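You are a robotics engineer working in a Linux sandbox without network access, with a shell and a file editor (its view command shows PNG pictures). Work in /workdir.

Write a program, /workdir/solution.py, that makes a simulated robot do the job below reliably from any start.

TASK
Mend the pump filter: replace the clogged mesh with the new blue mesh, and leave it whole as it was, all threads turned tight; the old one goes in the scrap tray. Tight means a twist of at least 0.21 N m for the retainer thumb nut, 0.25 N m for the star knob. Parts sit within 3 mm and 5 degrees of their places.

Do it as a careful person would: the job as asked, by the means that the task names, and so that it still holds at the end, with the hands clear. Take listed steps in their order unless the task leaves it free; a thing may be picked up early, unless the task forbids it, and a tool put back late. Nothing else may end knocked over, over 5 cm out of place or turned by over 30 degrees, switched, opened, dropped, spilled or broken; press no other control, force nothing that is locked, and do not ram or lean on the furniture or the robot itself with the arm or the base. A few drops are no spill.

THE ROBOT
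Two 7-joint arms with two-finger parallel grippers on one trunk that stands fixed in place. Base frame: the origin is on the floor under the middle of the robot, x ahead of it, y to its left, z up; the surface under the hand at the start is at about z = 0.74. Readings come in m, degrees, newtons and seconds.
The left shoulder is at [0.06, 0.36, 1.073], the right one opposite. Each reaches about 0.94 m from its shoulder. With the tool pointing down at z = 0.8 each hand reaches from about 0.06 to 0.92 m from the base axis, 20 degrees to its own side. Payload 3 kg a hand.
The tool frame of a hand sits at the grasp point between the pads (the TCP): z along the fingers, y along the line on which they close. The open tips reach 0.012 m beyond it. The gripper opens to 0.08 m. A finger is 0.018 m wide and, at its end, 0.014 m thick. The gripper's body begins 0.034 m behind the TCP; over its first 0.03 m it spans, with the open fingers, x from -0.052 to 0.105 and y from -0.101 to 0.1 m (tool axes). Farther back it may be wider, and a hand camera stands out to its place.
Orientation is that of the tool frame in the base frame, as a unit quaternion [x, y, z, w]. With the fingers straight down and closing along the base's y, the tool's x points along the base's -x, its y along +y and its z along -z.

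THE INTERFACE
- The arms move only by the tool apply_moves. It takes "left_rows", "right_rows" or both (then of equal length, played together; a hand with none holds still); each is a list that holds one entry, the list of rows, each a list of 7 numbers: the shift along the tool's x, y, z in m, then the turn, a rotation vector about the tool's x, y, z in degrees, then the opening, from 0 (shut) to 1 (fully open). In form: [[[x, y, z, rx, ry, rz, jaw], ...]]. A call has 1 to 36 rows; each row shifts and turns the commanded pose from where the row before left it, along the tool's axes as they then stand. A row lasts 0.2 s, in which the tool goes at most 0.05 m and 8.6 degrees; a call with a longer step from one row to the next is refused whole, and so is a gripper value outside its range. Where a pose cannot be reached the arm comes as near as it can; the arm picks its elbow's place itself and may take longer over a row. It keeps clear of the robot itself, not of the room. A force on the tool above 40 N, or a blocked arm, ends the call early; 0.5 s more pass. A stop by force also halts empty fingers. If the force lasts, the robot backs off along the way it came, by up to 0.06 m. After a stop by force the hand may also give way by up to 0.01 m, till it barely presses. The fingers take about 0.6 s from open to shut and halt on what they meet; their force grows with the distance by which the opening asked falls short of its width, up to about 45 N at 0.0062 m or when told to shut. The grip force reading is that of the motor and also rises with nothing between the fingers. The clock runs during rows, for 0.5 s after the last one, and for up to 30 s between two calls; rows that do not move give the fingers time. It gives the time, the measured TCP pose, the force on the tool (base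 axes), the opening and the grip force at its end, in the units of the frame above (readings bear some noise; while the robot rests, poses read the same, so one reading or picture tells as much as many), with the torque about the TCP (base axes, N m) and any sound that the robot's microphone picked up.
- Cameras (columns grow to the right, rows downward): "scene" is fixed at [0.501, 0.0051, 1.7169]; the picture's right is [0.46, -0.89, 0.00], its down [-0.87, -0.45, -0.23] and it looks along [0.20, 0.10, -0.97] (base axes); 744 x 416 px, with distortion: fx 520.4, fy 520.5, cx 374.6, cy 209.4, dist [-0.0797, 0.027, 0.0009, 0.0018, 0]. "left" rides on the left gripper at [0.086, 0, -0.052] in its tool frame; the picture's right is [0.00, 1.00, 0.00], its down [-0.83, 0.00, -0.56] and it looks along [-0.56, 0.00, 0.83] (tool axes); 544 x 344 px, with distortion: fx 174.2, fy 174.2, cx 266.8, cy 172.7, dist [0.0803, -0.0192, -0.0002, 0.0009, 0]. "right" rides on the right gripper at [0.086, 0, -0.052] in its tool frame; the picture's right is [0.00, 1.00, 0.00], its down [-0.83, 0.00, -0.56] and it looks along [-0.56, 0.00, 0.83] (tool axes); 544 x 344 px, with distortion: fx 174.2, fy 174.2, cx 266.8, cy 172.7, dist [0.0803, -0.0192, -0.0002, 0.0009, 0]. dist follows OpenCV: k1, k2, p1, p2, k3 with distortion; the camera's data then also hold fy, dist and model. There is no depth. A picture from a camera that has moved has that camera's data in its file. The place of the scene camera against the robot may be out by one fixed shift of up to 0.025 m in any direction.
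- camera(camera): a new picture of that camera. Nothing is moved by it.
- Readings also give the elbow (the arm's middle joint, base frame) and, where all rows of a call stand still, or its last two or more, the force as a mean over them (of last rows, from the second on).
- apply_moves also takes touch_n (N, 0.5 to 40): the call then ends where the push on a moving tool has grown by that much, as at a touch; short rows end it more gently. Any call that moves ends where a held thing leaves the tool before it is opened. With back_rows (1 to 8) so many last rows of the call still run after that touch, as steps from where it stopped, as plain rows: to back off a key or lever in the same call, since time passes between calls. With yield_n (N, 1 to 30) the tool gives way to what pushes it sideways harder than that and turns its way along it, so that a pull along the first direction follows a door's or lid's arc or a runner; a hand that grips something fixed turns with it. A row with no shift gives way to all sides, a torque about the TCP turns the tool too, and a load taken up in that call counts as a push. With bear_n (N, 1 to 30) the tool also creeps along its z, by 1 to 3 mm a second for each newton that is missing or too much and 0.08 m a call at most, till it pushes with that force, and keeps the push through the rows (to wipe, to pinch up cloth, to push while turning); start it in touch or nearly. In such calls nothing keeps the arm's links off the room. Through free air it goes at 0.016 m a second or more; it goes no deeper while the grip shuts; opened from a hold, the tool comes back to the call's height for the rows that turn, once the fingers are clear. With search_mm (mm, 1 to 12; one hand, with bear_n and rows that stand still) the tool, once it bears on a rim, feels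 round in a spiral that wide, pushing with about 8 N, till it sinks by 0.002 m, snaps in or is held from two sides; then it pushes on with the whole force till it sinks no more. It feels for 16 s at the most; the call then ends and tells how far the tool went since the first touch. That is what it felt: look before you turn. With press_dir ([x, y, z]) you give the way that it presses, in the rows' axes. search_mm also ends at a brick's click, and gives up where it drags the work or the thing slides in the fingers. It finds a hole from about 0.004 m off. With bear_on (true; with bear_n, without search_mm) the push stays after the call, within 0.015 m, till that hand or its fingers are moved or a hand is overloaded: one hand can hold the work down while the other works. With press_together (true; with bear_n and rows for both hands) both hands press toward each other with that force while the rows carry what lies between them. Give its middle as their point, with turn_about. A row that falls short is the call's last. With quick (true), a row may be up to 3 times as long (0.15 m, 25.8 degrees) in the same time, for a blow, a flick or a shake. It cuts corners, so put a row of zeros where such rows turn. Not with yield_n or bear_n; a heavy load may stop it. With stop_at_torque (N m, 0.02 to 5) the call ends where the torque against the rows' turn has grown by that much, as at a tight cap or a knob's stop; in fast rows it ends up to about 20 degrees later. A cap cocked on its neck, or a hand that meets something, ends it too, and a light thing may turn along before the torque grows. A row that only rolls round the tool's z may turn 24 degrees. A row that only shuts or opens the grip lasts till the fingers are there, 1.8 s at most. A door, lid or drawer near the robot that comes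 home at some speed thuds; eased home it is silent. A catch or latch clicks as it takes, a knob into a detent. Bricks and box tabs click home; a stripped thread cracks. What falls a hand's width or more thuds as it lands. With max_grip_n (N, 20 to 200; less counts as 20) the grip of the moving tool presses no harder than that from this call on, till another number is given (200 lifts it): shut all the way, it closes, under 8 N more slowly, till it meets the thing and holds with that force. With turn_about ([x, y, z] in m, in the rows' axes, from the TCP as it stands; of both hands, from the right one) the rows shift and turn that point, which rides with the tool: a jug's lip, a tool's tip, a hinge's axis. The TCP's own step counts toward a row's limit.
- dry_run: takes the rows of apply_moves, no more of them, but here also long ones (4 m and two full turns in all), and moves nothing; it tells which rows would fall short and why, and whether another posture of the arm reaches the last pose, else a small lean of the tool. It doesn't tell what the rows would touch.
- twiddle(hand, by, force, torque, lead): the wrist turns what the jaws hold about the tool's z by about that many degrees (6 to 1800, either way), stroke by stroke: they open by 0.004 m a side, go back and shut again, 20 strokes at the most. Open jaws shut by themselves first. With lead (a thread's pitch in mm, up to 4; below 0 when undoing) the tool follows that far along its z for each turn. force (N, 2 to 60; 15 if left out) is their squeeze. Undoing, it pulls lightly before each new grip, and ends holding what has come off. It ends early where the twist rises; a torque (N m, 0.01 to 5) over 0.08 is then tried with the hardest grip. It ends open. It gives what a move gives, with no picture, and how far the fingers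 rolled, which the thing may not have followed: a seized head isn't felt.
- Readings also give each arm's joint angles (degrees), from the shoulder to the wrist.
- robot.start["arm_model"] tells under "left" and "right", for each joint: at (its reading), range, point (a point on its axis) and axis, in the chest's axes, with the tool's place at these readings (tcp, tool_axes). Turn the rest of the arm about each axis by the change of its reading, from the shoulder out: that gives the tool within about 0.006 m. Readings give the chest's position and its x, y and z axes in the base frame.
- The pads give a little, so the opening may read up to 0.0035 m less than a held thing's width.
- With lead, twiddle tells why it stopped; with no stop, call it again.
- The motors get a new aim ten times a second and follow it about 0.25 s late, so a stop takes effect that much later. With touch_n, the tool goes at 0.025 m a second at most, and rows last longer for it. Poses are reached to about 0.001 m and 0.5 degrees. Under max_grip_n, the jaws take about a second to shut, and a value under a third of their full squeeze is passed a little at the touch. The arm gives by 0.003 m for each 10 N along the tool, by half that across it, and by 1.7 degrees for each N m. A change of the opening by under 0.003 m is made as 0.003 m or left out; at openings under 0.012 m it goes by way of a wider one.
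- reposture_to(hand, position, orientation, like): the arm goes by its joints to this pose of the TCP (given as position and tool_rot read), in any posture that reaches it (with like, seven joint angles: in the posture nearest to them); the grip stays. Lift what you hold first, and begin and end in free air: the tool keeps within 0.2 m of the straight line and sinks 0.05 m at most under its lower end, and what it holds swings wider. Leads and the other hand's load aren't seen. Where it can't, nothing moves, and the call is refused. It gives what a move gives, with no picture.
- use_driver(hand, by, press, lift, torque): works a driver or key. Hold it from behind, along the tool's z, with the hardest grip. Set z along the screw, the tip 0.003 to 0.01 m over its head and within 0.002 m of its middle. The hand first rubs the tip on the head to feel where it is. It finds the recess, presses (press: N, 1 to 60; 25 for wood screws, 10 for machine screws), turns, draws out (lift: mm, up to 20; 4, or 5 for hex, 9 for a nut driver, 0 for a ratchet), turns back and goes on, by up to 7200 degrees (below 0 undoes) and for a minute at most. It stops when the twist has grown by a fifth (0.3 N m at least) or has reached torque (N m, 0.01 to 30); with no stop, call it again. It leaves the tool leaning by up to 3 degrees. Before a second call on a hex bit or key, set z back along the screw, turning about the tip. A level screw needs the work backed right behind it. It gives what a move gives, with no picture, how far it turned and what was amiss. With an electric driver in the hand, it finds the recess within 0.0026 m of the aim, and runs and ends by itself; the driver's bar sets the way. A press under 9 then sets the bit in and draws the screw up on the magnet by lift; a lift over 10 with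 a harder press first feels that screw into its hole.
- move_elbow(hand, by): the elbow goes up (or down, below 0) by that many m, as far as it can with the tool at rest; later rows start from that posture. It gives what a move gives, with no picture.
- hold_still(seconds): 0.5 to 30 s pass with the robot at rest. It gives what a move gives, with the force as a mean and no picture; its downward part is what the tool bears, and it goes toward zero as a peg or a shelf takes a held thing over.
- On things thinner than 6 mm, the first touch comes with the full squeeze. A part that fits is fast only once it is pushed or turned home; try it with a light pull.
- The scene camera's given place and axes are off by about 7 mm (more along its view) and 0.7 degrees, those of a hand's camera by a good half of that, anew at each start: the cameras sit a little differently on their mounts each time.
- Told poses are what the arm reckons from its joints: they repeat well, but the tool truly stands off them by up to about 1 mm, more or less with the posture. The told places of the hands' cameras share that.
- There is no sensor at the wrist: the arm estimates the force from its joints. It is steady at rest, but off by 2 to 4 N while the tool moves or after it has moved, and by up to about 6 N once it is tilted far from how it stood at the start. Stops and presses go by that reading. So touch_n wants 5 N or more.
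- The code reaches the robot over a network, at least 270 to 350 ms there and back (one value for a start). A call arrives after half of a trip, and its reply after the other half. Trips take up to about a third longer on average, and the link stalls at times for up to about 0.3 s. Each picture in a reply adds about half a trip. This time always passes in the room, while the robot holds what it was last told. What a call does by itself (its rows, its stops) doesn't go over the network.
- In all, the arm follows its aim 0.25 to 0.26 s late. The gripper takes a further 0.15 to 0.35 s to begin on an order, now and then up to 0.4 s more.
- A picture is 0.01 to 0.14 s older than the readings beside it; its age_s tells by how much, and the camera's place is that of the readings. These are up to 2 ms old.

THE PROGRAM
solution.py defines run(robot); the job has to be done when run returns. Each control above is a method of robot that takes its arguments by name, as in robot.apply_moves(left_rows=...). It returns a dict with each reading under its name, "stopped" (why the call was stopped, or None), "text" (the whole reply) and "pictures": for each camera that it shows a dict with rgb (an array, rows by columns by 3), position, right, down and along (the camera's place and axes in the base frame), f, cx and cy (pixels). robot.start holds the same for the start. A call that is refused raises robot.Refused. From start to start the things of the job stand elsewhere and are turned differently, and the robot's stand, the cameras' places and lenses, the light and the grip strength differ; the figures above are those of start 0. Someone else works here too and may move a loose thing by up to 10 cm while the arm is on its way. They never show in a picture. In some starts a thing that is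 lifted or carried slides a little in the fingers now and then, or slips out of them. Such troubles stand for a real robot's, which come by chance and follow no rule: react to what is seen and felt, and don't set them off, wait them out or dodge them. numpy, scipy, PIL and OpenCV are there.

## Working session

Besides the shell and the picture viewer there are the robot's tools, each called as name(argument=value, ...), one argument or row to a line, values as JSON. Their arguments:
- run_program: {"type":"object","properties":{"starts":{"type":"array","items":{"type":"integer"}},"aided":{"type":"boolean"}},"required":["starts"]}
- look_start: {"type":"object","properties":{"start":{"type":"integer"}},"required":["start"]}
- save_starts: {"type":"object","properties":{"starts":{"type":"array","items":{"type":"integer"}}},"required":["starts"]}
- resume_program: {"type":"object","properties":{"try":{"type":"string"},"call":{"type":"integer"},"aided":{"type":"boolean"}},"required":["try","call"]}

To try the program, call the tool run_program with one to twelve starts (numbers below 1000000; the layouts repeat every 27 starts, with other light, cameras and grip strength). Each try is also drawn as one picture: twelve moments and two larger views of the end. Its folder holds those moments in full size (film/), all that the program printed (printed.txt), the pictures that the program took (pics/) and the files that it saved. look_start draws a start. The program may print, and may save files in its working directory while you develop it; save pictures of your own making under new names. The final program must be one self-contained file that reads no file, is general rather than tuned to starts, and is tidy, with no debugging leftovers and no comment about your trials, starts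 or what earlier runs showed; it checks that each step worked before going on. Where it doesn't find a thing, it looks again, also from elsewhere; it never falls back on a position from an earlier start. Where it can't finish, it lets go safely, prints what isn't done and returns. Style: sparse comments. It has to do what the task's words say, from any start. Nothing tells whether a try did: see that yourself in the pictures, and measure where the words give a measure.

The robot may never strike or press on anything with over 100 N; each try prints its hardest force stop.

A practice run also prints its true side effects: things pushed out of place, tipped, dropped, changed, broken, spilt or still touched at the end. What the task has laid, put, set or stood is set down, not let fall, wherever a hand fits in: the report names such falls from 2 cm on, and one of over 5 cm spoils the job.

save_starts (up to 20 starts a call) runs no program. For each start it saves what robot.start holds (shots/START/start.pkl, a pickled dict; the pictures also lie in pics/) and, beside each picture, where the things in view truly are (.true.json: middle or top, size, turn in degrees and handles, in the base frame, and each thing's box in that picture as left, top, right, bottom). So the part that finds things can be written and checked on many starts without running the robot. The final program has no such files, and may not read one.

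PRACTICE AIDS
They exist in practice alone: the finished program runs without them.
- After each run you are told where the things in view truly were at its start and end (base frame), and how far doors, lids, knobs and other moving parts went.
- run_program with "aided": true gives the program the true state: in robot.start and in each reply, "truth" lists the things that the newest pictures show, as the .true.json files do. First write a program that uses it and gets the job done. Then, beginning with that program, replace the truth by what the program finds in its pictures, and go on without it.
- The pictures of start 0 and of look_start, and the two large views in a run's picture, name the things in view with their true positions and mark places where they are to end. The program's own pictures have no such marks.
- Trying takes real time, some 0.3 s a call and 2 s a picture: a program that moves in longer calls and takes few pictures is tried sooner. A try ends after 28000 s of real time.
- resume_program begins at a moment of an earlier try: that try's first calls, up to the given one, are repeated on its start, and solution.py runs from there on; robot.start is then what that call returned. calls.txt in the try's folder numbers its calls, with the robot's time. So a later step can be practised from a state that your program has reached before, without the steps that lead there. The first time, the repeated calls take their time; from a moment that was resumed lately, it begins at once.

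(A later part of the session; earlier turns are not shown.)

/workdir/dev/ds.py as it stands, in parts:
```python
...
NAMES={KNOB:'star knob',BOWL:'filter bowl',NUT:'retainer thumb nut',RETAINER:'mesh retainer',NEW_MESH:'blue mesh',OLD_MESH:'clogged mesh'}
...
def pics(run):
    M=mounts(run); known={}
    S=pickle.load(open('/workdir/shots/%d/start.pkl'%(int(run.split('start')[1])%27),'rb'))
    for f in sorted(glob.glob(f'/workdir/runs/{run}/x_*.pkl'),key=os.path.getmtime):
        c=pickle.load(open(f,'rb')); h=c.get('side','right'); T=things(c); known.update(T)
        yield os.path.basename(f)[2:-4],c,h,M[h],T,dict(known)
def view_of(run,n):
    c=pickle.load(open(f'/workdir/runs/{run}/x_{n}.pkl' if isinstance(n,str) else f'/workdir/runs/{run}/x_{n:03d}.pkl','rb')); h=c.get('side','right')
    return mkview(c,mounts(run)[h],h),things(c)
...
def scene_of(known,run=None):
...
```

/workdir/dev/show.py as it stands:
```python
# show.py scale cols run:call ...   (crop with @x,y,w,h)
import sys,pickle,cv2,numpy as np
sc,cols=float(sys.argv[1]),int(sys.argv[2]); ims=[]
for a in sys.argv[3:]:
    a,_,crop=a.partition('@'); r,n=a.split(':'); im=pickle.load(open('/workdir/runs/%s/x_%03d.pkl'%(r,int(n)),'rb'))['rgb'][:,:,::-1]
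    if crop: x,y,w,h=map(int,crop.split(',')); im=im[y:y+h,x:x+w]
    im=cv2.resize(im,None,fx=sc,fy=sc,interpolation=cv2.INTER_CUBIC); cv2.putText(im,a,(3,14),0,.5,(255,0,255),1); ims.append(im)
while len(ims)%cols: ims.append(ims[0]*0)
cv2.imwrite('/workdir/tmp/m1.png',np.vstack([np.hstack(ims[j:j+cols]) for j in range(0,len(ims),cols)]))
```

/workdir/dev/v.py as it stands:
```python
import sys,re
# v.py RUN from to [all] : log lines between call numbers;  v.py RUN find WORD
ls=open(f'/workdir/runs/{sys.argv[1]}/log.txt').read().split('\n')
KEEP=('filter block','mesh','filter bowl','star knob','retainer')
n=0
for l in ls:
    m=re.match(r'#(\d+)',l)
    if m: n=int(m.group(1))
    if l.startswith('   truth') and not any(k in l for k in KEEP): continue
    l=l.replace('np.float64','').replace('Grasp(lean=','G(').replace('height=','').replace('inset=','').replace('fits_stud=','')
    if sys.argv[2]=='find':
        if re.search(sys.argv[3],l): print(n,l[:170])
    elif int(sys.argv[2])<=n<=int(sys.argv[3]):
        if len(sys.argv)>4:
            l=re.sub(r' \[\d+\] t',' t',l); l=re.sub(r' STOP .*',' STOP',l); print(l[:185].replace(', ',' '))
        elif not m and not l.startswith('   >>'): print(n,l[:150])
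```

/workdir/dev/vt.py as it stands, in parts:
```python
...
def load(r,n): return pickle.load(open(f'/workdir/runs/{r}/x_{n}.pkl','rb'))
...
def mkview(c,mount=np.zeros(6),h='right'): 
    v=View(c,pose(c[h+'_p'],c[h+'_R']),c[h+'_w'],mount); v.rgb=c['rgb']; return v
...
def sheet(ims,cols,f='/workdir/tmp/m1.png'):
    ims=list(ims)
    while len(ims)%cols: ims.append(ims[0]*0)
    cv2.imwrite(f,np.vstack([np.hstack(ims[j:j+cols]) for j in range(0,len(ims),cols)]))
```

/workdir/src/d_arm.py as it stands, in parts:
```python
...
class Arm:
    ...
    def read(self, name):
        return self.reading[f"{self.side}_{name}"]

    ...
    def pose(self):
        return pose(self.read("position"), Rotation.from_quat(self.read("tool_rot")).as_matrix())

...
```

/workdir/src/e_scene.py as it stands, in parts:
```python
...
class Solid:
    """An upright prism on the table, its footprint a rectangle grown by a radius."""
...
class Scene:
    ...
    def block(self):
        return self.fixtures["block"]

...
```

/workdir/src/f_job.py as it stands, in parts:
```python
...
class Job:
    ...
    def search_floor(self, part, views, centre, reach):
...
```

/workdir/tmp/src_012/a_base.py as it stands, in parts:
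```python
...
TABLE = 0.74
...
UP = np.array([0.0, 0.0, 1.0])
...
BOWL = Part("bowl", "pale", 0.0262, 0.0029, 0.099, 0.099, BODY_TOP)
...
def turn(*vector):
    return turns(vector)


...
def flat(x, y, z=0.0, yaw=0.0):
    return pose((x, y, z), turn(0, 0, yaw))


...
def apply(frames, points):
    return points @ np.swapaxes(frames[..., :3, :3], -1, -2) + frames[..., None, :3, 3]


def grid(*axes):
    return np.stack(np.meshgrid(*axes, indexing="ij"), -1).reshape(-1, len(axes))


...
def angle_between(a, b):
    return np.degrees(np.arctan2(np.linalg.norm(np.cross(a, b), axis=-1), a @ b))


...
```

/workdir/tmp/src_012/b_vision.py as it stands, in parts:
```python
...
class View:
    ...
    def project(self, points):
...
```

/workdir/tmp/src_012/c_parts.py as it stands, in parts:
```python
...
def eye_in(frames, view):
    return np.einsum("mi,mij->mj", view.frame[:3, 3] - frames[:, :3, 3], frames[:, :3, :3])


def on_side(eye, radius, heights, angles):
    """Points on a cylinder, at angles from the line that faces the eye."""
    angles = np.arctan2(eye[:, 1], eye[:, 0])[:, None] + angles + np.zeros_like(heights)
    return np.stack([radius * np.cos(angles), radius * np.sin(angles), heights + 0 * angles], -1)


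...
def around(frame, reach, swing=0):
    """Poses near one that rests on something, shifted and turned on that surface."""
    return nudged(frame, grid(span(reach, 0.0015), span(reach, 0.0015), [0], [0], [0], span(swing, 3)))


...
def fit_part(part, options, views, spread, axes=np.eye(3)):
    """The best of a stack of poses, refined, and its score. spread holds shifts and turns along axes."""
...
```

```bash
cd /workdir; python3 dev/v.py 014_start14 205 330 | cut -c1-200 | head -90; ls runs/014_start14/*.pkl | tail -40 | xargs -n1 basename | tr '\n' ' '
```

```text
207 block [ 0.7274 -0.0637] -65.9 score 0.87 moved 0.3
207 on stud bowl -0.2 mm over seat [-0.7192  0.0162] score 0.62
207 @ bring bowl bench [ 0.7274 -0.0637  0.8305] [0. 0. 1.]
207 @ plan right G(0, 0.032, 0, True, endwise=False, tips_to=None) [ 0.7274 -0.0637  0.8625] [ 0.7102 -0.5008  0.8295] bench
211 draw up 0.1326498559094751 False rose 132.7 [2.1, -0.6, -2.5]
212 @ MISHAP bowl the bowl slipped out of the fingers
213 search bowl []
215    truth mesh retainer [0.728, -0.063, 0.85] yaw -66.0 tilt 0
215    truth filter bowl [0.664, -0.26, 0.77] yaw 151.0 tilt 95
215    truth retainer thumb nut [0.728, -0.063, 0.862] yaw -66.0 tilt 0
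215    truth clogged mesh [0.728, -0.063, 0.816] yaw -66.0 tilt 0
217 search bowl [([0.768, 0.134, 0.77], 0, (0.66)), ([0.771, 0.133, 0.77], 0, (0.65)), ([0.513, -0.149, 0.79], -1, (0.57)), ([0.953, -0.193, 0.766], 0, (0
219 examine bowl [0.7608 0.1439 0.7703] [ 0.111  -0.9938  0.    ] scores [0.39 0.68 0.65 0.49]
221 examine bowl [0.7618 0.1433 0.7699] [ 0.1149 -0.9934  0.    ] scores [0.56 0.56 0.56 0.43]
223 examine bowl [0.7625 0.1438 0.7699] [-0.1073  0.9942  0.    ] scores [0.42 0.43 0.42 0.36]
225 examine bowl [ 0.4865 -0.1587  0.7662] [0.0013 1.     0.    ] scores [0.3  0.57 0.57 0.47]
227 examine bowl [ 0.4783 -0.1745  0.7663] [-0.0006  1.      0.    ] scores [0.4  0.46 0.45 0.41]
229 examine bowl [ 0.4785 -0.1745  0.7666] [0.0038 1.     0.    ] scores [0.5  0.5  0.5  0.49]
233 search bowl [([0.766, 0.133, 0.77], 0, (0.65)), ([0.512, -0.181, 0.79], -1, (0.58)), ([0.516, -0.228, 0.766], 0, (0.56)), ([0.759, 0.13, 0.77], 0, (0.
235 examine bowl [ 0.4927 -0.1914  0.7662] [-0.0048 -1.      0.    ] scores [0.25 0.48 0.48 0.46]
237 examine bowl [ 0.4928 -0.1879  0.7662] [-0.0062 -1.      0.    ] scores [0.4  0.39 0.39 0.38]
239 examine bowl [ 0.5107 -0.2182  0.7662] [-0.0098  1.      0.    ] scores [0.5  0.5  0.5  0.48]
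241 examine bowl [ 0.5069 -0.1985  0.7661] [-0.0019 -1.      0.    ] scores [0.41 0.43 0.41 0.41]
245 search bowl [([0.789, 0.129, 0.77], 0, (0.58)), ([0.789, 0.129, 0.77], 0, (0.58)), ([0.505, 0.031, 0.79], -1, (0.53)), ([0.507, -0.001, 0.789], -1, (0
249 search bowl [([0.663, -0.258, 0.766], 0, (0.68)), ([0.449, -0.415, 0.766], 0, (0.55)), ([0.47, -0.414, 0.79], -1, (0.46)), ([0.67, -0.263, 0.766], 0, 
251 examine bowl [ 0.6635 -0.2589  0.7665] [0.4295 0.9031 0.    ] scores [0.66 0.65 0.44 0.43]
253 examine bowl [ 0.6631 -0.2589  0.7666] [0.4353 0.9003 0.    ] scores [0.61 0.59 0.58 0.35]
255 examine bowl [ 0.6631 -0.2594  0.767 ] [0.4342 0.9008 0.    ] scores [0.6  0.58 0.57 0.36]
257 examine bowl [ 0.473  -0.388   0.7662] [0.0121 0.9999 0.    ] scores [0.37 0.62 0.62 0.55]
259 examine bowl [ 0.4991 -0.4188  0.766 ] [0.0658 0.9978 0.    ] scores [0.47 0.52 0.52 0.49]
261 examine bowl [ 0.4746 -0.4072  0.7658] [-0.006  1.     0.   ] scores [0.4  0.44 0.43 0.43]
266 search bowl [([0.459, 0.38, 0.79], -1, (0.51)), ([0.478, 0.311, 0.789], -1, (0.5)), ([0.72, -0.113, 0.777], 0, (0.49)), ([0.896, 0.117, 0.766], 0, (0.
271 search bowl [([0.659, -0.256, 0.766], 0, (0.62)), ([0.659, -0.256, 0.766], 0, (0.62)), ([0.755, -0.042, 0.8], 1, (0.51)), ([0.9, -0.1, 0.766], 0, (0.4
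275 search bowl [([0.764, 0.15, 0.77], 0, (0.63)), ([0.764, 0.15, 0.77], 0, (0.6)), ([0.741, 0.148, 0.77], 0, (0.53)), ([0.745, 0.143, 0.77], 0, (0.52))]
275 @ MISHAP bowl the bowl was not found
279 block [ 0.7275 -0.0639] -66.0 score 0.95 moved 0.1
279 on stud bowl 103.3 mm over seat [-0.0826  0.2088] score 0.28
279 search bowl [([0.518, -0.172, 0.766], 0, (0.57)), ([0.518, -0.171, 0.766], 0, (0.56)), ([0.483, -0.145, 0.789], -1, (0.54)), ([0.486, -0.169, 0.766], 
281 examine bowl [ 0.5074 -0.204   0.7662] [-0.0224 -0.9997  0.    ] scores [0.31 0.48 0.46 0.4 ]
283 examine bowl [ 0.4814 -0.233   0.7662] [-0.9997 -0.0262  0.    ] scores [0.37 0.47 0.45 0.43]
285 examine bowl [ 0.4762 -0.2595  0.7662] [-0.0038  1.      0.    ] scores [0.42 0.47 0.45 0.45]
289 search bowl [([0.76, 0.133, 0.77], 0, (0.6)), ([0.76, 0.133, 0.77], 0, (0.6)), ([0.772, 0.106, 0.77], 0, (0.55)), ([0.772, 0.106, 0.77], 0, (0.53))]
291 examine bowl [0.7612 0.1659 0.7703] [-0.0997  0.995   0.    ] scores [0.37 0.47 0.47 0.47]
293 examine bowl [0.76   0.1471 0.7702] [ 0.0999 -0.995   0.    ] scores [0.35 0.44 0.43 0.41]
297 search bowl [([0.953, -0.188, 0.766], 0, (0.59)), ([0.953, -0.188, 0.766], 0, (0.59)), ([0.905, -0.205, 0.766], 0, (0.57)), ([0.905, -0.205, 0.766], 0
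299 examine bowl [ 0.9583 -0.1931  0.7662] [0.0012 1.     0.    ] scores [0.5  0.5  0.5  0.38]
301 examine bowl [ 0.9588 -0.1929  0.7661] [-0.0013  1.      0.    ] scores [0.38 0.39 0.38 0.32]
303 examine bowl [ 0.9201 -0.1959  0.7662] [-0.0002  1.      0.    ] scores [0.53 0.59 0.59 0.43]
305 examine bowl [ 0.9373 -0.1883  0.7662] [ 0.006 -1.     0.   ] scores [0.39 0.42 0.41 0.4 ]
309 search bowl [([0.483, 0.009, 0.766], 0, (0.5)), ([0.505, -0.033, 0.789], -1, (0.49)), ([0.505, 0.006, 0.79], -1, (0.49)), ([0.709, -0.285, 0.789], -1,
313 search bowl [([0.663, -0.257, 0.766], 0, (0.72)), ([0.47, -0.448, 0.766], 0, (0.57)), ([0.47, -0.448, 0.766], 0, (0.55)), ([0.458, -0.368, 0.789], 1, 
315 examine bowl [ 0.664  -0.2585  0.7662] [0.4018 0.9157 0.    ] scores [0.6  0.62 0.6  0.44]
317 examine bowl [ 0.6636 -0.2589  0.7662] [0.4117 0.9113 0.    ] scores [0.59 0.59 0.51 0.4 ]
319 examine bowl [ 0.664  -0.2592  0.7665] [0.4177 0.9086 0.    ] scores [0.58 0.54 0.53 0.39]
321 examine bowl [ 0.5003 -0.4174  0.7663] [-0.0034 -1.      0.    ] scores [0.28 0.52 0.51 0.44]
323 examine bowl [ 0.4999 -0.4478  0.7663] [-0.0076  1.      0.    ] scores [0.46 0.49 0.49 0.49]
325 examine bowl [ 0.5005 -0.452   0.7664] [0.0148 0.9999 0.    ] scores [0.46 0.46 0.46 0.44]
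330 search bowl [([0.46, 0.38, 0.79], -1, (0.52)), ([0.482, 0.241, 0.789], -1, (0.5)), ([0.48, 0.311, 0.789], -1, (0.49)), ([0.506, 0.405, 0.789], -1, (0.
x_419.pkl x_421.pkl x_423.pkl x_425.pkl x_427.pkl x_429.pkl x_431.pkl x_433.pkl x_436.pkl x_438.pkl x_441.pkl x_443.pkl x_445.pkl x_447.pkl x_449.pkl x_451.pkl x_453.pkl x_455.pkl x_457.pkl x_459.pkl x_461.pkl x_463.pkl x_465.pkl x_467.pkl x_469.pkl x_471.pkl x_473.pkl x_475.pkl x_477.pkl x_479.pkl x_481.pkl x_483.pkl x_485.pkl x_487.pkl x_490.pkl x_492.pkl x_495.pkl x_497.pkl x_499.pkl x_501.pkl 
```

```bash
cd /workdir; python3 dev/show.py 1.5 2 014_start14:215 014_start14:217
```

```text
(no output)
```

View /workdir/tmp/m1.png

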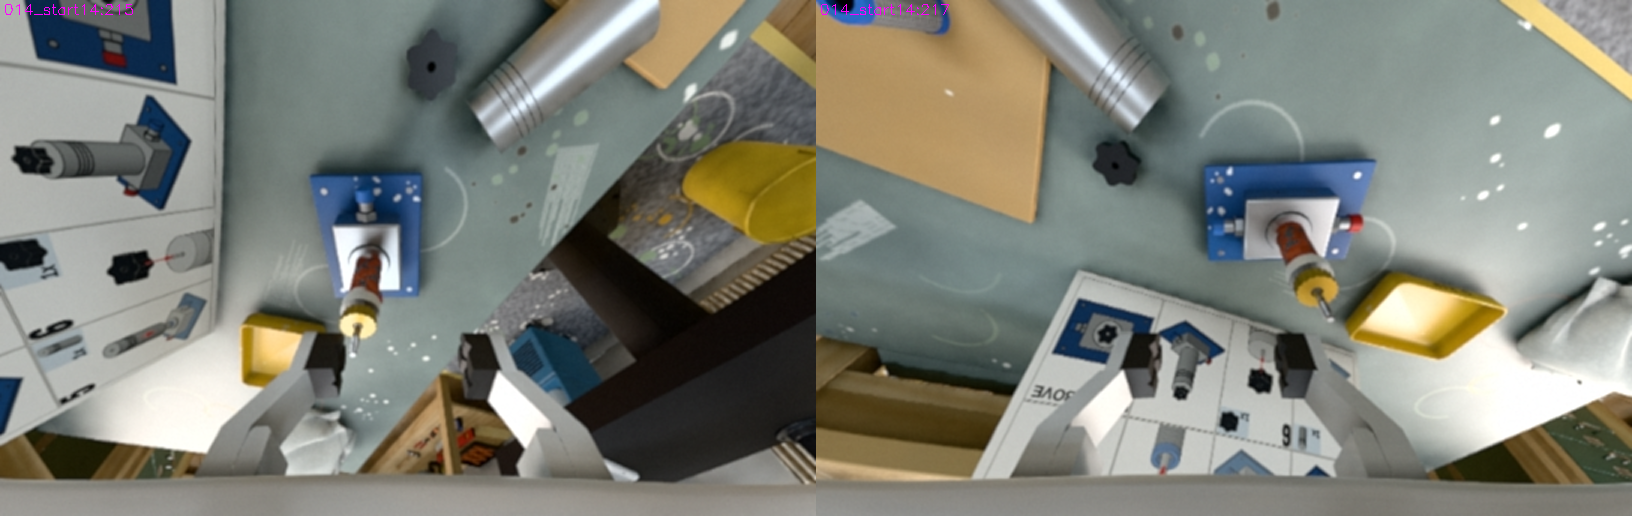

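```bash
cd /workdir; python3 dev/show.py 1.45 2 014_start14:251 014_start14:253 014_start14:255 014_start14:219 014_start14:257 014_start14:303; cat dev/t14.py; cat dev/t13.py
```

```text
# on-stud fits: present and absent
from ds import *
ORDER=[KNOB,BOWL,NUT,RETAINER,OLD_MESH,NEW_MESH]
R={}
for run in sys.argv[1:]:
  prev=None
  for k,(n,c,h,m,T,known) in enumerate(pics(run)):
    if 'pump filter block' not in known: continue
    sc=scene_of(known,run); H=pose(c[h+'_p'],c[h+'_R'])
    if distance(H,sc.block)>.07 or c[h+'_w']<.045 or H[2,3]<.92 or abs(c[h+'_w']-.052)<.002: prev=None; continue
    v=mkview(c,m,h)
    if prev is None: prev=v; continue
    vs=[prev,v]; prev=None
    on=[p for p in ORDER if NAMES[p] in known and np.hypot(*(np.array(known[NAMES[p]]['centre'][:2])-sc.block[:2,3]))<.005]
    sc.fixtures['block']=fit_block(vs,sc.block,.027 if BOWL in on else .021)[0]
    out=[]
    for p in ORDER:
        hs=np.arange(p.seat-.003,STUD_TOP+p.length/2,.001)
        f,s=fit_part(p,np.array([sc.on_stud(x) for x in hs]),vs,(.0005,.0005,.002,0,0,0))
        out.append('%s%5.1f %.2f'%('*' if on and p is on[0] else ' ',(f[2,3]-p.seat)*1000,s))
    print(run[4:],n,' |'.join(out))
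# close looks: score at the true place vs best score of the same part at other places near by
from ds import *
R={}
for run in sys.argv[1:]:
  for k,(n,c,h,m,T,known) in enumerate(pics(run)):
    if 'pump filter block' not in known or c[h+'_w']<.03: continue
    v=None
    for part in NAMES:
        t=resting(T,part,c,h)
        if not t: continue
        p=np.array(t['centre']); H=pose(c[h+'_p'],c[h+'_R']); loc=apply(np.linalg.inv(H),p[None])[0]
        if np.hypot(loc[0],loc[1])>.035 or not .04<loc[2]<.17: continue
        v=v or mkview(c,m,h); sc=scene_of(known,run)
        f,s=fit_part(part,np.vstack([around(f,.006) for f in true_frames(part,t)]),[v],(.003,.003,.0003,0,0,3*(20<t['tilt']<160)))
        pts=sc.floor(grid(span(.1,.004),span(.1,.004))+p[:2])
        F=search_part(part,[v],pts)
        def ok(f): return np.linalg.norm(f[:3,3]-p)<.008 and (abs(angle_between(f[:3,2],UP)-t['tilt'])<30 or part.two_ended and abs(180-angle_between(f[:3,2],UP)-t['tilt'])<30)
        near=max([s for g,s in F if not ok(g) and np.linalg.norm(g[:3,3]-p)<.03],default=0); far=max([s for g,s in F if np.linalg.norm(g[:3,3]-p)>=.03],default=0)
        print('%-12s %s:%s tilt %3d true %.2f found %.2f near %.2f far %.2f'%(part.name,run[2:],n,t['tilt'],s,max([s for g,s in F if ok(g)],default=0),near,far),(f[:3,3]-p)*1000)
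```

View /workdir/tmp/m1.png

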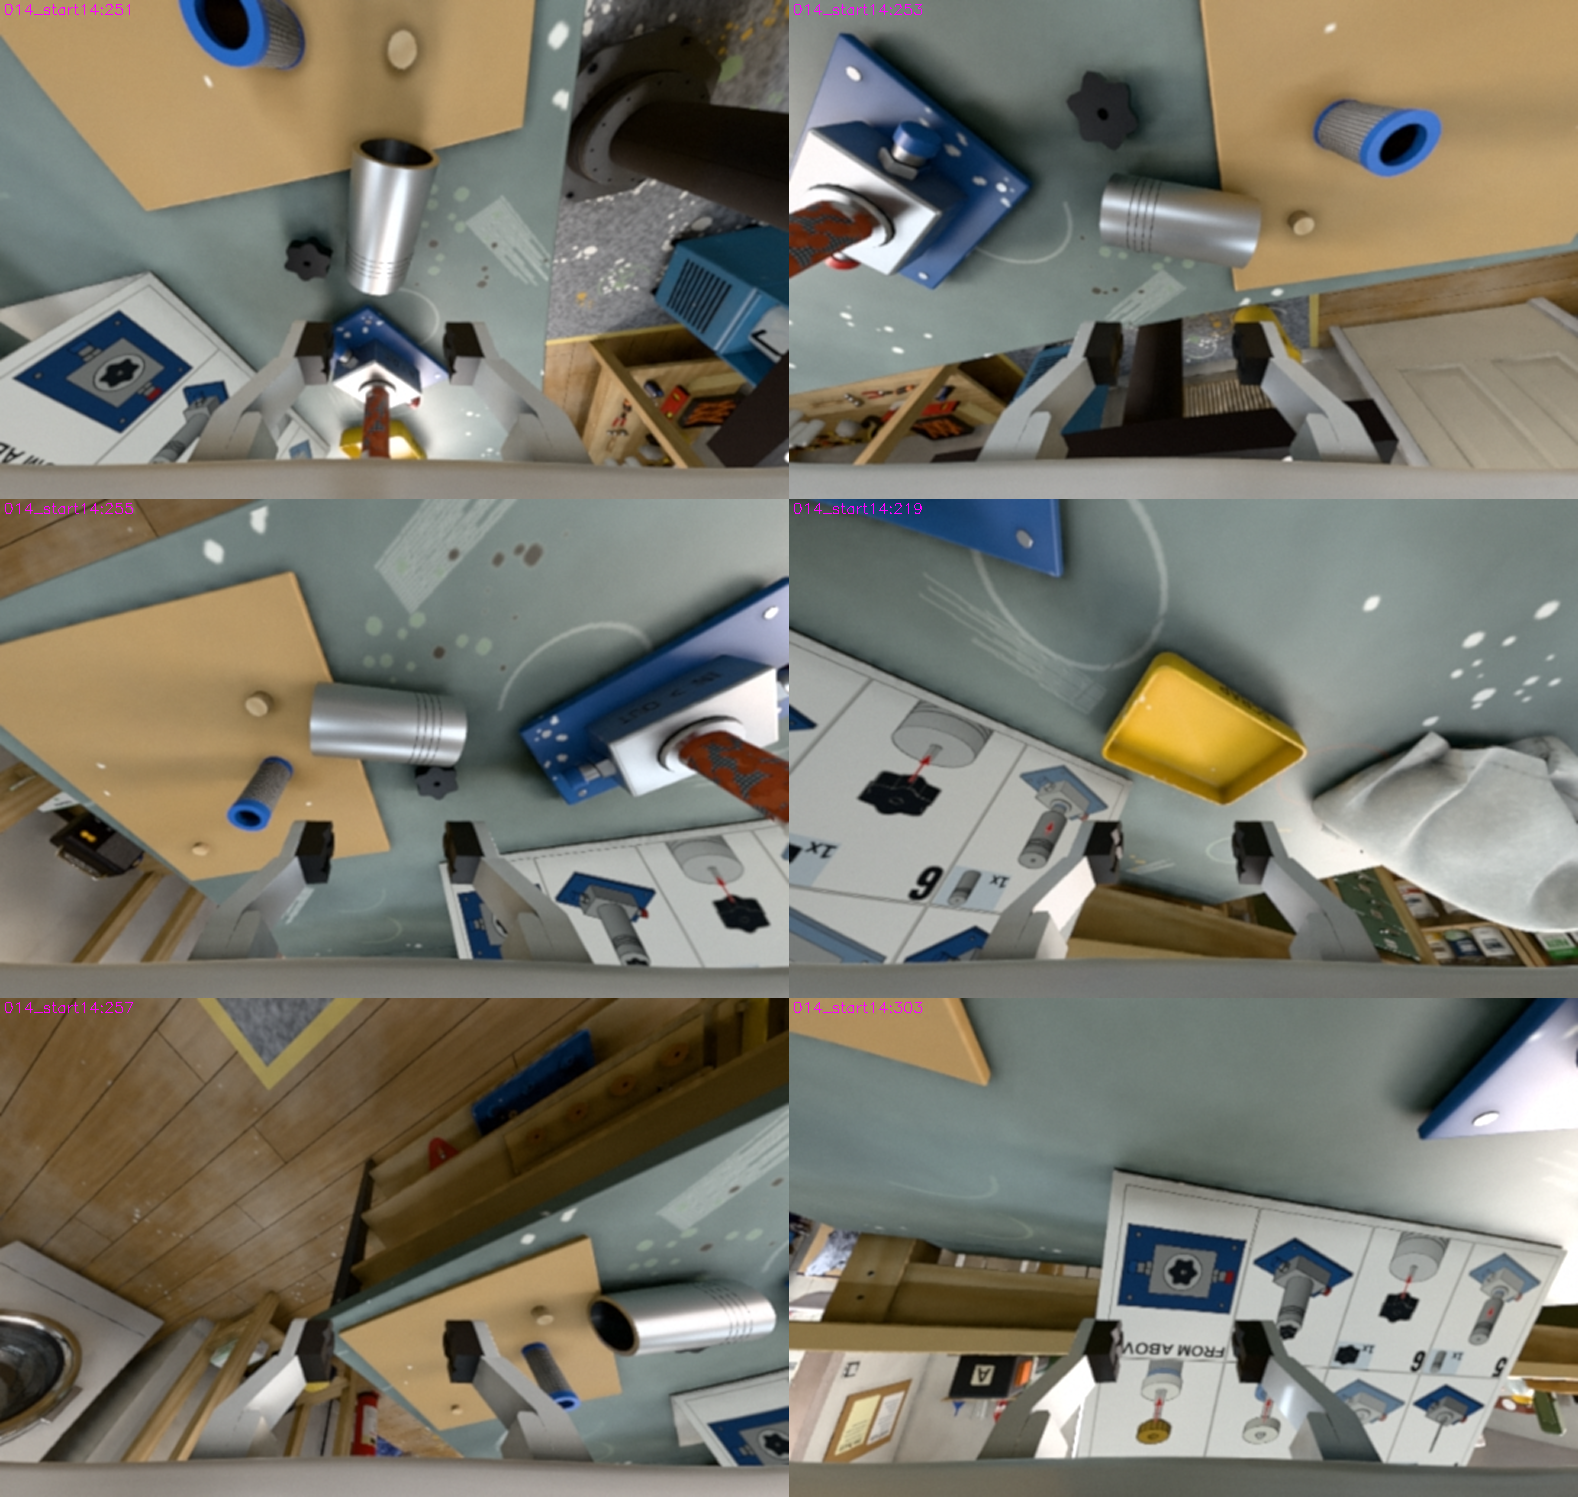

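```bash
cd /workdir/dev; cat ds.py; cat > t18.py <<'E'
from ds import *
run='014_start14'
vs=[]
for n,c,h,m,T,known in pics(run):
    if n in ('251','253','255',251,253,255): vs.append(mkview(c,m,h)); t=known['filter bowl']
print(t)
f=pose((0.6635,-0.2589,0.770),turn(0,0,64.5)@turn(0,94.6,0))
f,s=fit_part(BOWL,around(f,.003,3),vs,(.003,.003,.003,3,3,3)); print(f,s, angle_between(f[:3,2],UP))
ims=[]
for v in vs:
    eye=eye_in(f[None],v)
    hs=np.arange(-.055,.055,.0002); an=np.linspace(-1.2,1.2,120)
    A,H=grid(an,hs).T
    px=v.project(apply(f[None],on_side(eye,BOWL.radius,H,A)))[0].astype(np.float32).reshape(len(an),len(hs),2)
    im=cv2.remap(v.rgb[:,:,::-1].copy(),px[...,0],px[...,1],cv2.INTER_CUBIC); ims.append(cv2.resize(im,None,fx=2,fy=2))
    p=np.log(im[30:90].astype(float).mean(2)+25).mean(0); p=p-cv2.GaussianBlur(p[None],(0,0),10)[0]
    print([(round(hs[i]*1000,1),round(p[i],3)) for i in range(1,len(p)-1) if p[i]<p[i-1] and p[i]<=p[i+1] and p[i]<-.02])
sheet(ims,1)
E
python3 t18.py
```

```text
from vt import *
import vt, glob, re, os
vt.VERB=False
NAMES={KNOB:'star knob',BOWL:'filter bowl',NUT:'retainer thumb nut',RETAINER:'mesh retainer',NEW_MESH:'blue mesh',OLD_MESH:'clogged mesh'}
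def mounts(run):
    M={'right':np.zeros(6),'left':np.zeros(6)}
    if not run.startswith('006'):
        for m in re.finditer(r'^mount (\w+) \[(.*?)\] \[(.*?)\]',open(f'/workdir/runs/{run}/log.txt').read(),re.M):
            M[m[1]]=np.r_[np.array(m[2].split(),float)/1000,np.array(m[3].split(),float)]
    else: M['right']=pickle.load(open('/workdir/tmp/mounts.pkl','rb'))[run]
    return M
def things(c):
    t=c.get('truth') or []; t=t['things'] if isinstance(t,dict) else t
    return {x['name']:x for x in t if x.get('centre',[0,0,1])[2]>.7}
def pics(run):
    M=mounts(run); known={}
    S=pickle.load(open('/workdir/shots/%d/start.pkl'%(int(run.split('start')[1])%27),'rb'))
    for f in sorted(glob.glob(f'/workdir/runs/{run}/x_*.pkl'),key=os.path.getmtime):
        c=pickle.load(open(f,'rb')); h=c.get('side','right'); T=things(c); known.update(T)
        yield os.path.basename(f)[2:-4],c,h,M[h],T,dict(known)
def view_of(run,n):
    c=pickle.load(open(f'/workdir/runs/{run}/x_{n}.pkl' if isinstance(n,str) else f'/workdir/runs/{run}/x_{n:03d}.pkl','rb')); h=c.get('side','right')
    return mkview(c,mounts(run)[h],h),things(c)
_fx={}
def scene_of(known,run=None):
    sc=Scene()
    if run:
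        if run not in _fx:
            i=int(run.split('start')[1])%27; vs=[shot(i),shot(i,'left')]; _fx[run]={k:find_fixture(vs,k) for k in ('board','tray')}
            for m in re.finditer(r'^fixture (board) \[(.*?)\] (\S+)',open(f'/workdir/runs/{run}/log.txt').read(),re.M): _fx[run][m[1]]=flat(*map(float,m[2].split()),0,float(m[3]))
        sc.fixtures.update(_fx[run])
    for k,n in (('block','pump filter block'),('board','parts board'),('tray','scrap tray')):
        if n in known: sc.fixtures[k]=flat(*known[n]['centre'][:2],0,known[n]['yaw'])
    return sc
def resting(T,part,c,h):
    t=T.get(NAMES[part])
    if t is None or t['foot_top_z'][0]>.752 or np.linalg.norm(np.array(t['centre'])-c[h+'_p'])<part.length/2+.012: return None
    return t
def true_frames(part,t):
    p=np.array(t['centre'])
    if t['tilt']<20: return flat(*p)[None]
    if t['tilt']>160: return pose(p,DOWN if not part.two_ended else np.eye(3))[None]
    return np.array([pose(p,turn(0,0,a)@turn(0,90,0)) for a in range(0,360,5)])
{'name': 'filter bowl', 'centre': [0.664, -0.26, 0.77], 'size': [0.052, 0.052, 0.099], 'yaw': 151.0, 'tilt': 95, 'foot_top_z': [0.729, 0.811]}
[[-0.03 -0.91  0.42  0.66]
 [-0.06  0.42  0.91 -0.26]
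 [-1.    0.   -0.07  0.77]
 [ 0.    0.    0.    1.  ]] 0.7365828524505996 93.7489119703357
[(np.float64(-52.0), np.float64(-0.362)), (np.float64(17.0), np.float64(-0.052)), (np.float64(22.0), np.float64(-0.036)), (np.float64(27.0), np.float64(-0.043)), (np.float64(31.8), np.float64(-0.033)), (np.float64(51.8), np.float64(-0.12))]
[(np.float64(-51.0), np.float64(-0.062)), (np.float64(17.0), np.float64(-0.123)), (np.float64(22.0), np.float64(-0.105)), (np.float64(27.0), np.float64(-0.121)), (np.float64(32.0), np.float64(-0.125)), (np.float64(50.8), np.float64(-0.171))]
[(np.float64(-50.8), np.float64(-0.083)), (np.float64(17.2), np.float64(-0.092)), (np.float64(22.2), np.float64(-0.096)), (np.float64(27.0), np.float64(-0.095)), (np.float64(32.0), np.float64(-0.092)), (np.float64(51.0), np.float64(-0.172))]
```

View /workdir/tmp/m1.png

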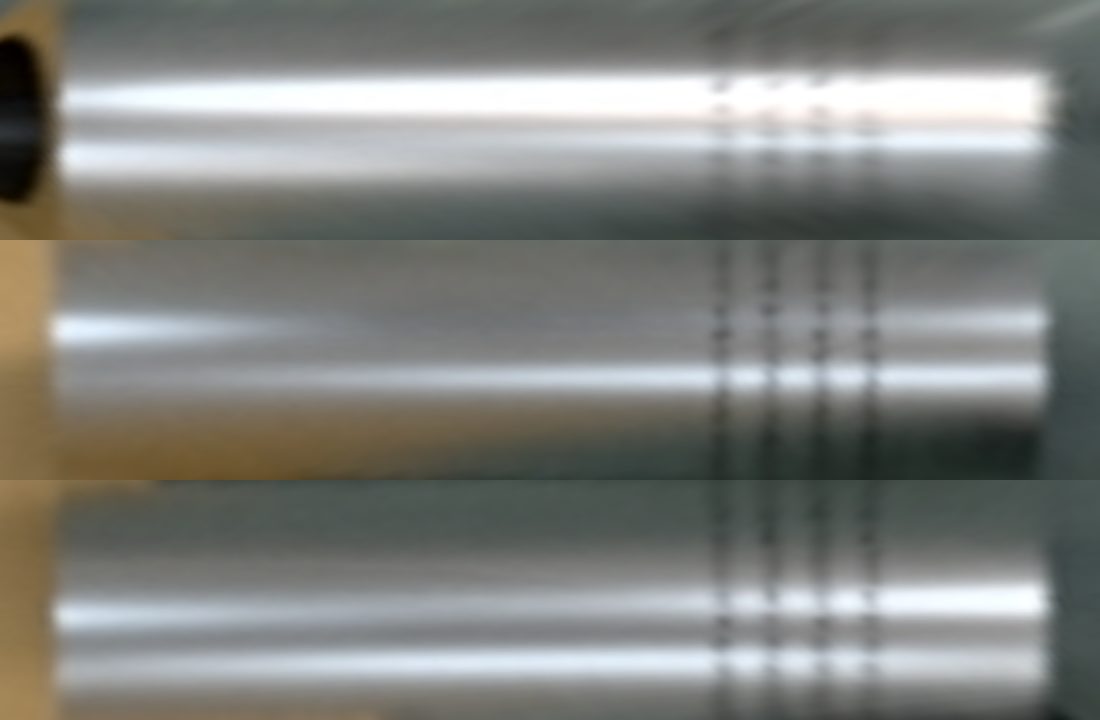

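```bash
cd /workdir/dev; cat > t19.py <<'E'
# list odd resting attitudes in the stored runs
from ds import *
import glob
for r in sorted(glob.glob('/workdir/runs/01[0-9]_*')):
    run=os.path.basename(r); seen={}
    for n,c,h,m,T,known in pics(run):
        for part in NAMES:
            t=T.get(NAMES[part])
            if t is None or t['centre'][2]>.81 or np.linalg.norm(np.array(t['centre'])-c[h+'_p'])<part.length/2+.012: continue
            if 'pump filter block' in known and np.hypot(*(np.array(t['centre'][:2])-known['pump filter block']['centre'][:2]))<.01: continue
            if t['tilt']<3 and part is not BOWL: continue
            k=(part.name,tuple(np.round(t['centre'],2)),t['tilt'])
            seen.setdefault(k,[]).append(n)
    for k,v in seen.items():
        if k[2]>=3 and not (k[0]=='clogged mesh' and k[2] in(90,)): print(run,k[0],[float(x) for x in k[1]],k[2],len(v),v[0],v[-1])
E
python3 t19.py
```

```text
010_start2 blue mesh [0.84, -0.24, 0.76] 89 4 183 189
010_start2 blue mesh [0.77, -0.02, 0.75] 90 3 198 202
010_start26 blue mesh [0.7, -0.3, 0.75] 90 35 003 178
010_start26 blue mesh [0.62, -0.27, 0.75] 90 2 187 189
010_start4 star knob [0.7, -0.27, 0.75] 180 59 064 304
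011_start26 blue mesh [0.7, -0.3, 0.75] 90 35 003 216
013_start10 blue mesh [0.79, -0.11, 0.76] 90 12 172 194
013_start16 star knob [0.75, -0.21, 0.75] 180 4 065 071
013_start16 star knob [0.8, -0.23, 0.75] 180 4 080 233
013_start16 star knob [0.81, -0.22, 0.75] 180 3 107 152
013_start16 star knob [0.8, -0.22, 0.75] 180 3 116 224
013_start16 star knob [0.79, -0.22, 0.75] 180 1 197 197
013_start18 blue mesh [0.79, -0.26, 0.75] 90 20 223 274
013_start24 blue mesh [0.79, -0.23, 0.76] 89 4 182 188
013_start24 blue mesh [0.79, -0.02, 0.75] 90 2 197 199
013_start24 blue mesh [0.79, -0.02, 0.77] 180 2 210 212
013_start24 retainer [0.82, -0.27, 0.74] 180 4 237 243
013_start24 retainer [0.7, -0.44, 0.75] 180 2 252 254
013_start26 blue mesh [0.7, -0.3, 0.75] 90 35 003 171
013_start3 star knob [0.74, -0.3, 0.75] 16 5 059 067
014_start14 star knob [0.79, -0.26, 0.76] 90 6 078 147
014_start14 star knob [0.75, -0.21, 0.76] 90 3 117 121
014_start14 star knob [0.75, -0.24, 0.75] 180 3 130 134
014_start14 star knob [0.66, -0.2, 0.75] 180 3 156 160
014_start14 star knob [0.75, -0.22, 0.76] 90 3 190 194
014_start14 bowl [0.66, -0.26, 0.77] 95 139 215 501
014_start2 star knob [0.82, -0.47, 0.77] 90 5 081 089
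014_start2 star knob [0.78, -0.45, 0.76] 180 6 098 162
014_start2 star knob [0.81, -0.47, 0.77] 90 5 111 119
014_start2 star knob [0.78, -0.46, 0.76] 180 3 128 132
014_start2 star knob [0.82, -0.48, 0.77] 90 5 141 149
014_start2 star knob [0.76, -0.43, 0.77] 90 5 175 183
014_start2 thumb nut [0.76, -0.55, 0.76] 90 6 301 387
014_start2 thumb nut [0.69, -0.46, 0.76] 180 8 314 369
014_start2 thumb nut [0.76, -0.54, 0.76] 90 3 348 352
014_start21 star knob [0.8, -0.26, 0.77] 90 5 077 085
014_start21 star knob [0.76, -0.27, 0.77] 90 4 120 126
014_start21 star knob [0.72, -0.17, 0.76] 180 3 135 139
014_start21 star knob [0.79, -0.26, 0.77] 90 5 148 156
014_start21 star knob [0.74, -0.27, 0.77] 90 5 196 204
014_start8 star knob [0.8, -0.36, 0.77] 90 3 077 081
014_start8 star knob [0.82, -0.38, 0.76] 180 6 090 124
014_start8 star knob [0.82, -0.38, 0.77] 90 10 103 175
014_start8 star knob [0.8, -0.37, 0.77] 90 5 133 141
014_start8 star knob [0.82, -0.37, 0.76] 180 3 150 154
014_start8 thumb nut [0.79, -0.31, 0.76] 90 3 266 270
014_start8 thumb nut [0.71, -0.33, 0.76] 180 6 279 369
014_start8 thumb nut [0.79, -0.3, 0.76] 90 6 309 356
014_start8 thumb nut [0.71, -0.32, 0.76] 180 3 322 326
014_start8 thumb nut [0.72, -0.32, 0.76] 90 3 382 386
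```

```bash
cd /workdir/dev; cat > t20.py <<'E'
# overview searches for the lying bowl of 014_start14
from ds import *
run='014_start14'
log=open(f'/workdir/runs/{run}/log.txt').read().split('\n')
ends=[];last=[]
for l in log:
    m=re.match(r'#(\d+) picture',l)
    if m: last=last[-1:]+[int(m[1])]
    if l.startswith('search bowl') and last[0]>212: ends.append(list(last))
class Rb: pass
rb=Rb(); rb.start=pickle.load(open('/workdir/shots/14/start.pkl','rb')); job=Job(rb)
for n,c,h,m,T,known in pics(run):
    if int(n)>215: break
job.scene=scene_of(known,run)
job.scene.leaflet=Solid(flat(*job.scene.block[:2,3]+(.29,0)),(.15,.2),0,TABLE+.25)
P=np.array([.664,-.26,.77])
for pair in ends[:int(sys.argv[1])]:
    vs=[view_of(run,n)[0] for n in pair]; t0=time.time()
    F=job.search_floor(BOWL,vs,job.scene.block[:2,3]-(.02,.1),.6)
    vis=[int(v.read(v.clear,v.project(P[None]))[0]) for v in vs]
    print(pair,'vis',vis,'%.1fs'%(time.time()-t0),' '.join(('*%.2f(%d)'%(s,angle_between(f[:3,2],UP)) if np.linalg.norm(f[:3,3]-P)<.012 else '%.2f@%.2f,%.2f'%(s,*f[:2,3])) for f,s in F))
E
python3 t20.py 16
```

```text
[215, 217] vis [1, 1] 4.5s 0.65@0.77,0.13 0.63@0.77,0.13 0.56@0.90,-0.20 0.56@0.51,-0.15 0.52@0.77,0.10 0.48@0.47,-0.20 0.48@0.45,-0.26 0.47@0.45,-0.26
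[231, 233] vis [1, 1] 5.3s 0.69@0.76,0.13 0.68@0.76,0.13 0.59@0.51,-0.18 0.57@0.52,-0.22 0.52@0.78,0.11 0.51@0.78,0.11 0.49@0.45,-0.30 0.48@0.48,-0.17
[243, 245] vis [0, 0] 5.0s 0.56@0.48,-0.11 0.53@0.79,0.13 0.53@0.51,0.03 0.53@0.76,0.14 0.52@0.79,0.13 0.51@0.51,-0.02 0.49@0.51,0.06 0.44@0.94,-0.13
[247, 249] vis [1, 1] 5.1s *0.68(89) 0.53@0.45,-0.42 0.50@0.71,-0.13 0.47@0.49,-0.32 0.46@0.46,-0.32 0.45@0.48,-0.39 0.43@0.47,-0.41 0.36@0.46,-0.42
[264, 266] vis [0, 0] 4.5s 0.49@0.48,0.25 0.48@0.50,0.41 0.48@0.45,0.39 0.47@0.48,0.31 0.46@0.90,0.12 0.45@0.72,-0.12 0.45@0.45,0.35 0.43@0.90,0.12
[269, 271] vis [1, 1] 4.4s *0.62(89) *0.62(89) 0.49@0.76,-0.04 0.49@0.90,-0.10 0.49@0.90,-0.10 0.47@0.49,0.11 0.45@0.49,0.08 0.44@0.49,0.08
[273, 275] vis [0, 0] 4.0s 0.64@0.76,0.15 0.61@0.76,0.15 0.49@0.74,0.14 0.44@0.80,0.04 0.43@0.81,-0.07 0.43@0.76,0.18 0.42@0.76,0.18 0.38@0.81,-0.07
[277, 279] vis [0, 0] 5.4s 0.59@0.48,-0.14 0.56@0.52,-0.17 0.54@0.78,0.13 0.54@0.96,-0.21 0.53@0.97,-0.20 0.52@0.46,-0.20 0.52@0.46,-0.20 0.47@0.51,-0.09
[287, 289] vis [0, 1] 6.5s 0.59@0.76,0.13 0.58@0.77,0.13 0.54@0.77,0.11 0.54@0.77,0.11 0.49@0.73,0.12 0.45@0.75,-0.31 0.45@0.75,-0.31 0.44@0.68,-0.31
[295, 297] vis [1, 1] 4.5s 0.60@0.52,-0.19 0.59@0.52,-0.19 0.59@0.95,-0.19 0.58@0.95,-0.19 0.54@0.90,-0.20 0.54@0.90,-0.20 0.53@0.49,-0.21 0.48@0.76,0.11
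[307, 309] vis [1, 1] 4.0s 0.51@0.73,-0.23 0.50@0.73,-0.23 0.49@0.51,-0.03 0.46@0.71,-0.29 0.46@0.71,-0.29 0.45@0.90,0.01 0.45@0.90,0.01 0.43@0.47,0.01
[311, 313] vis [1, 1] 4.9s *0.73(89) 0.59@0.47,-0.45 0.58@0.47,-0.45 0.52@0.46,-0.37 0.52@0.74,-0.08 0.49@0.48,-0.27 0.47@0.87,-0.61 0.45@0.72,-0.10
[328, 330] vis [0, 0] 4.3s 0.52@0.46,0.38 0.48@0.72,-0.11 0.46@0.47,0.32 0.46@0.90,0.12 0.46@0.90,0.12 0.46@0.51,0.40 0.44@0.50,0.31 0.35@0.90,0.01
[333, 335] vis [1, 1] 4.3s *0.61(89) *0.60(89) 0.50@0.90,-0.08 0.49@0.70,-0.03 0.46@0.65,-0.29 0.45@0.77,-0.06 0.44@0.48,-0.34 0.42@0.90,-0.09
[337, 339] vis [0, 0] 4.3s 0.53@0.76,0.14 0.48@0.79,-0.04 0.46@0.70,0.33 0.46@0.79,-0.07 0.42@0.82,-0.07 0.41@0.50,-0.08 0.37@0.81,-0.13 0.34@0.75,0.14
[341, 343] vis [0, 1] 4.9s 0.61@0.77,0.13 0.59@0.77,0.13 0.53@0.77,0.11 0.53@0.76,0.16 0.52@0.75,-0.31 0.52@0.75,-0.31 0.52@0.77,0.11 0.49@0.73,0.12
```

```bash
cd /workdir/dev; cat > t21.py <<'E'
# colour of the bowl's side by viewing angle
from ds import *
import glob
rows=[]
fb=pose((0.6635,-0.2589,0.770),turn(0,0,65)@turn(0,94,0))
for r in sorted(glob.glob('/workdir/runs/01[034]_*')):
    run=os.path.basename(r); R=[]
    for k,(n,c,h,m,T,known) in enumerate(pics(run)):
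        t=T.get('filter bowl')
        if t is None or k%3 or t['centre'][2]>.84 or np.linalg.norm(np.array(t['centre'])-c[h+'_p'])<.07: continue
        f=flat(*t['centre']) if t['tilt']<3 else fb if run=='014_start14' else None
        if f is None: continue
        v=mkview(c,m,h); eye=eye_in(f[None],v); ang=np.degrees(np.arctan2(np.hypot(*eye[0,:2]),abs(eye[0,2])))
        if np.linalg.norm(eye)>.4: continue
        A,H=grid((-.5,-.25,0,.25,.5),(-.025,0,.025)).T
        px=v.project(apply(f[None],on_side(eye,BOWL.radius,H,A)))[0]
        if v.read(v.clear,px).min()==0: continue
        L=v.read(v.log,px)
        R.append((ang,(L[:,0]-L[:,1]).mean(),(L[:,2]-L[:,0]).mean(),v.read(v.colour['table'],px).mean(),v.read(v.colour['pale'],px).mean(),v.read(v.colour['edge'],px).mean()))
    R=np.array(R)
    s=run[2:].ljust(12)
    for lo,hi in ((20,35),(35,50),(50,65),(65,90)):
        q=R[(R[:,0]>=lo)&(R[:,0]<hi)] if len(R) else []
        s+=' | '+('%2d rg%5.2f br%5.2f t%4.1f p%4.1f'%(len(q),*np.median(q[:,1:5],0)) if len(q) else ' '*30)
    print(s)
E
python3 t21.py
```

```text
0_start0     |  5 rg-0.12 br 0.18 t-0.1 p-0.7 |                                |  1 rg 0.04 br-0.28 t-0.3 p-0.8 |                               
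0_start1     |  6 rg-0.06 br 0.11 t 0.8 p-0.7 |  1 rg 0.18 br-0.57 t-1.0 p-1.0 |                                |                               
0_start13    |  6 rg-0.02 br 0.03 t 0.6 p-0.7 |                                |                                |                               
0_start16    |  8 rg-0.08 br 0.12 t 0.8 p-0.7 |                                |                                |                               
0_start18    | 14 rg 0.17 br-0.51 t-1.0 p-1.0 |  6 rg 0.04 br-0.12 t-0.1 p-0.8 |  2 rg 0.01 br-0.12 t 0.3 p-0.9 |  1 rg-0.03 br-0.02 t 0.7 p-0.9
0_start19    |  6 rg-0.05 br 0.08 t 1.0 p-0.7 |                                |                                |                               
0_start2     |  4 rg-0.11 br 0.14 t 0.7 p-0.6 |  1 rg-0.10 br 0.11 t 0.9 p-0.8 |  1 rg 0.06 br-0.30 t-0.5 p-1.0 |  1 rg 0.03 br-0.17 t-0.2 p-0.9
0_start21    |  3 rg-0.11 br 0.18 t 0.4 p-0.8 |                                |                                |                               
0_start26    |  6 rg-0.07 br 0.09 t 1.0 p-0.8 |  1 rg-0.09 br 0.07 t 1.0 p-1.0 |                                |                               
0_start4     |  4 rg-0.01 br 0.03 t 0.5 p-0.6 |  1 rg-0.03 br 0.02 t 0.9 p-0.9 |                                |                               
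0_start5     |  6 rg-0.05 br 0.04 t 1.0 p-0.7 |                                |                                |                               
0_start8     |  1 rg-0.11 br 0.17 t 0.5 p-0.9 |  2 rg-0.14 br 0.17 t 0.5 p-1.0 |  1 rg-0.08 br 0.04 t 0.9 p-1.0 |                               
3_start0     |  4 rg-0.12 br 0.17 t 0.5 p-0.7 |                                |  1 rg-0.08 br 0.04 t 1.0 p-1.0 |                               
3_start10    |  2 rg-0.09 br 0.15 t 0.7 p-0.6 |  1 rg-0.12 br 0.16 t 0.6 p-0.9 |                                |                               
3_start12    |  3 rg-0.10 br 0.18 t 0.4 p-0.7 |                                |                                |                               
3_start16    |  2 rg-0.08 br 0.13 t 0.8 p-0.7 |                                |  1 rg-0.06 br 0.02 t 1.0 p-1.0 |                               
3_start18    |  6 rg-0.07 br 0.09 t 0.9 p-0.9 |  3 rg-0.10 br 0.11 t 0.6 p-1.0 |  3 rg-0.02 br-0.07 t 0.3 p-1.0 |                               
3_start21    |  7 rg-0.10 br 0.16 t 0.3 p-0.8 |                                |                                |                               
3_start24    |  6 rg-0.11 br 0.21 t-0.0 p-0.9 |                                |                                |                               
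3_start26    |  6 rg-0.08 br 0.10 t 1.0 p-0.8 |  2 rg-0.09 br 0.08 t 1.0 p-1.0 |                                |                               
3_start3     |  2 rg-0.13 br 0.17 t 0.4 p-0.7 |  2 rg-0.09 br 0.06 t 0.8 p-0.8 |                                |                               
3_start6     |  4 rg-0.05 br 0.07 t 0.9 p-0.6 |  1 rg 0.15 br-0.47 t-1.0 p-1.0 |                                |                               
3_start7     |  7 rg-0.13 br 0.14 t 0.8 p-0.9 |  2 rg-0.18 br 0.15 t 0.6 p-1.0 |  2 rg-0.12 br-0.00 t 0.5 p-1.0 |                               
3_start8     |  4 rg-0.11 br 0.17 t 0.5 p-0.8 |  3 rg-0.13 br 0.16 t 0.6 p-1.0 |  1 rg-0.03 br-0.08 t 0.3 p-1.0 |                               
4_start14    |  3 rg-0.06 br 0.12 t 0.7 p-0.5 |  1 rg-0.00 br 0.01 t-0.6 p 0.9 |  3 rg-0.01 br 0.01 t-0.5 p 0.9 | 11 rg-0.02 br 0.03 t 0.2 p 0.6
4_start2     |  3 rg-0.09 br 0.12 t 0.8 p-0.6 |  2 rg-0.13 br 0.13 t 0.7 p-0.9 |                                |                               
4_start21    |  4 rg-0.10 br 0.17 t 0.3 p-0.9 |                                |                                |  8 rg 0.04 br-0.17 t-0.5 p-0.4
4_start8     |  2 rg-0.12 br 0.15 t 0.7 p-0.9 |  1 rg-0.13 br 0.18 t 0.4 p-1.0 |                                |                               
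```

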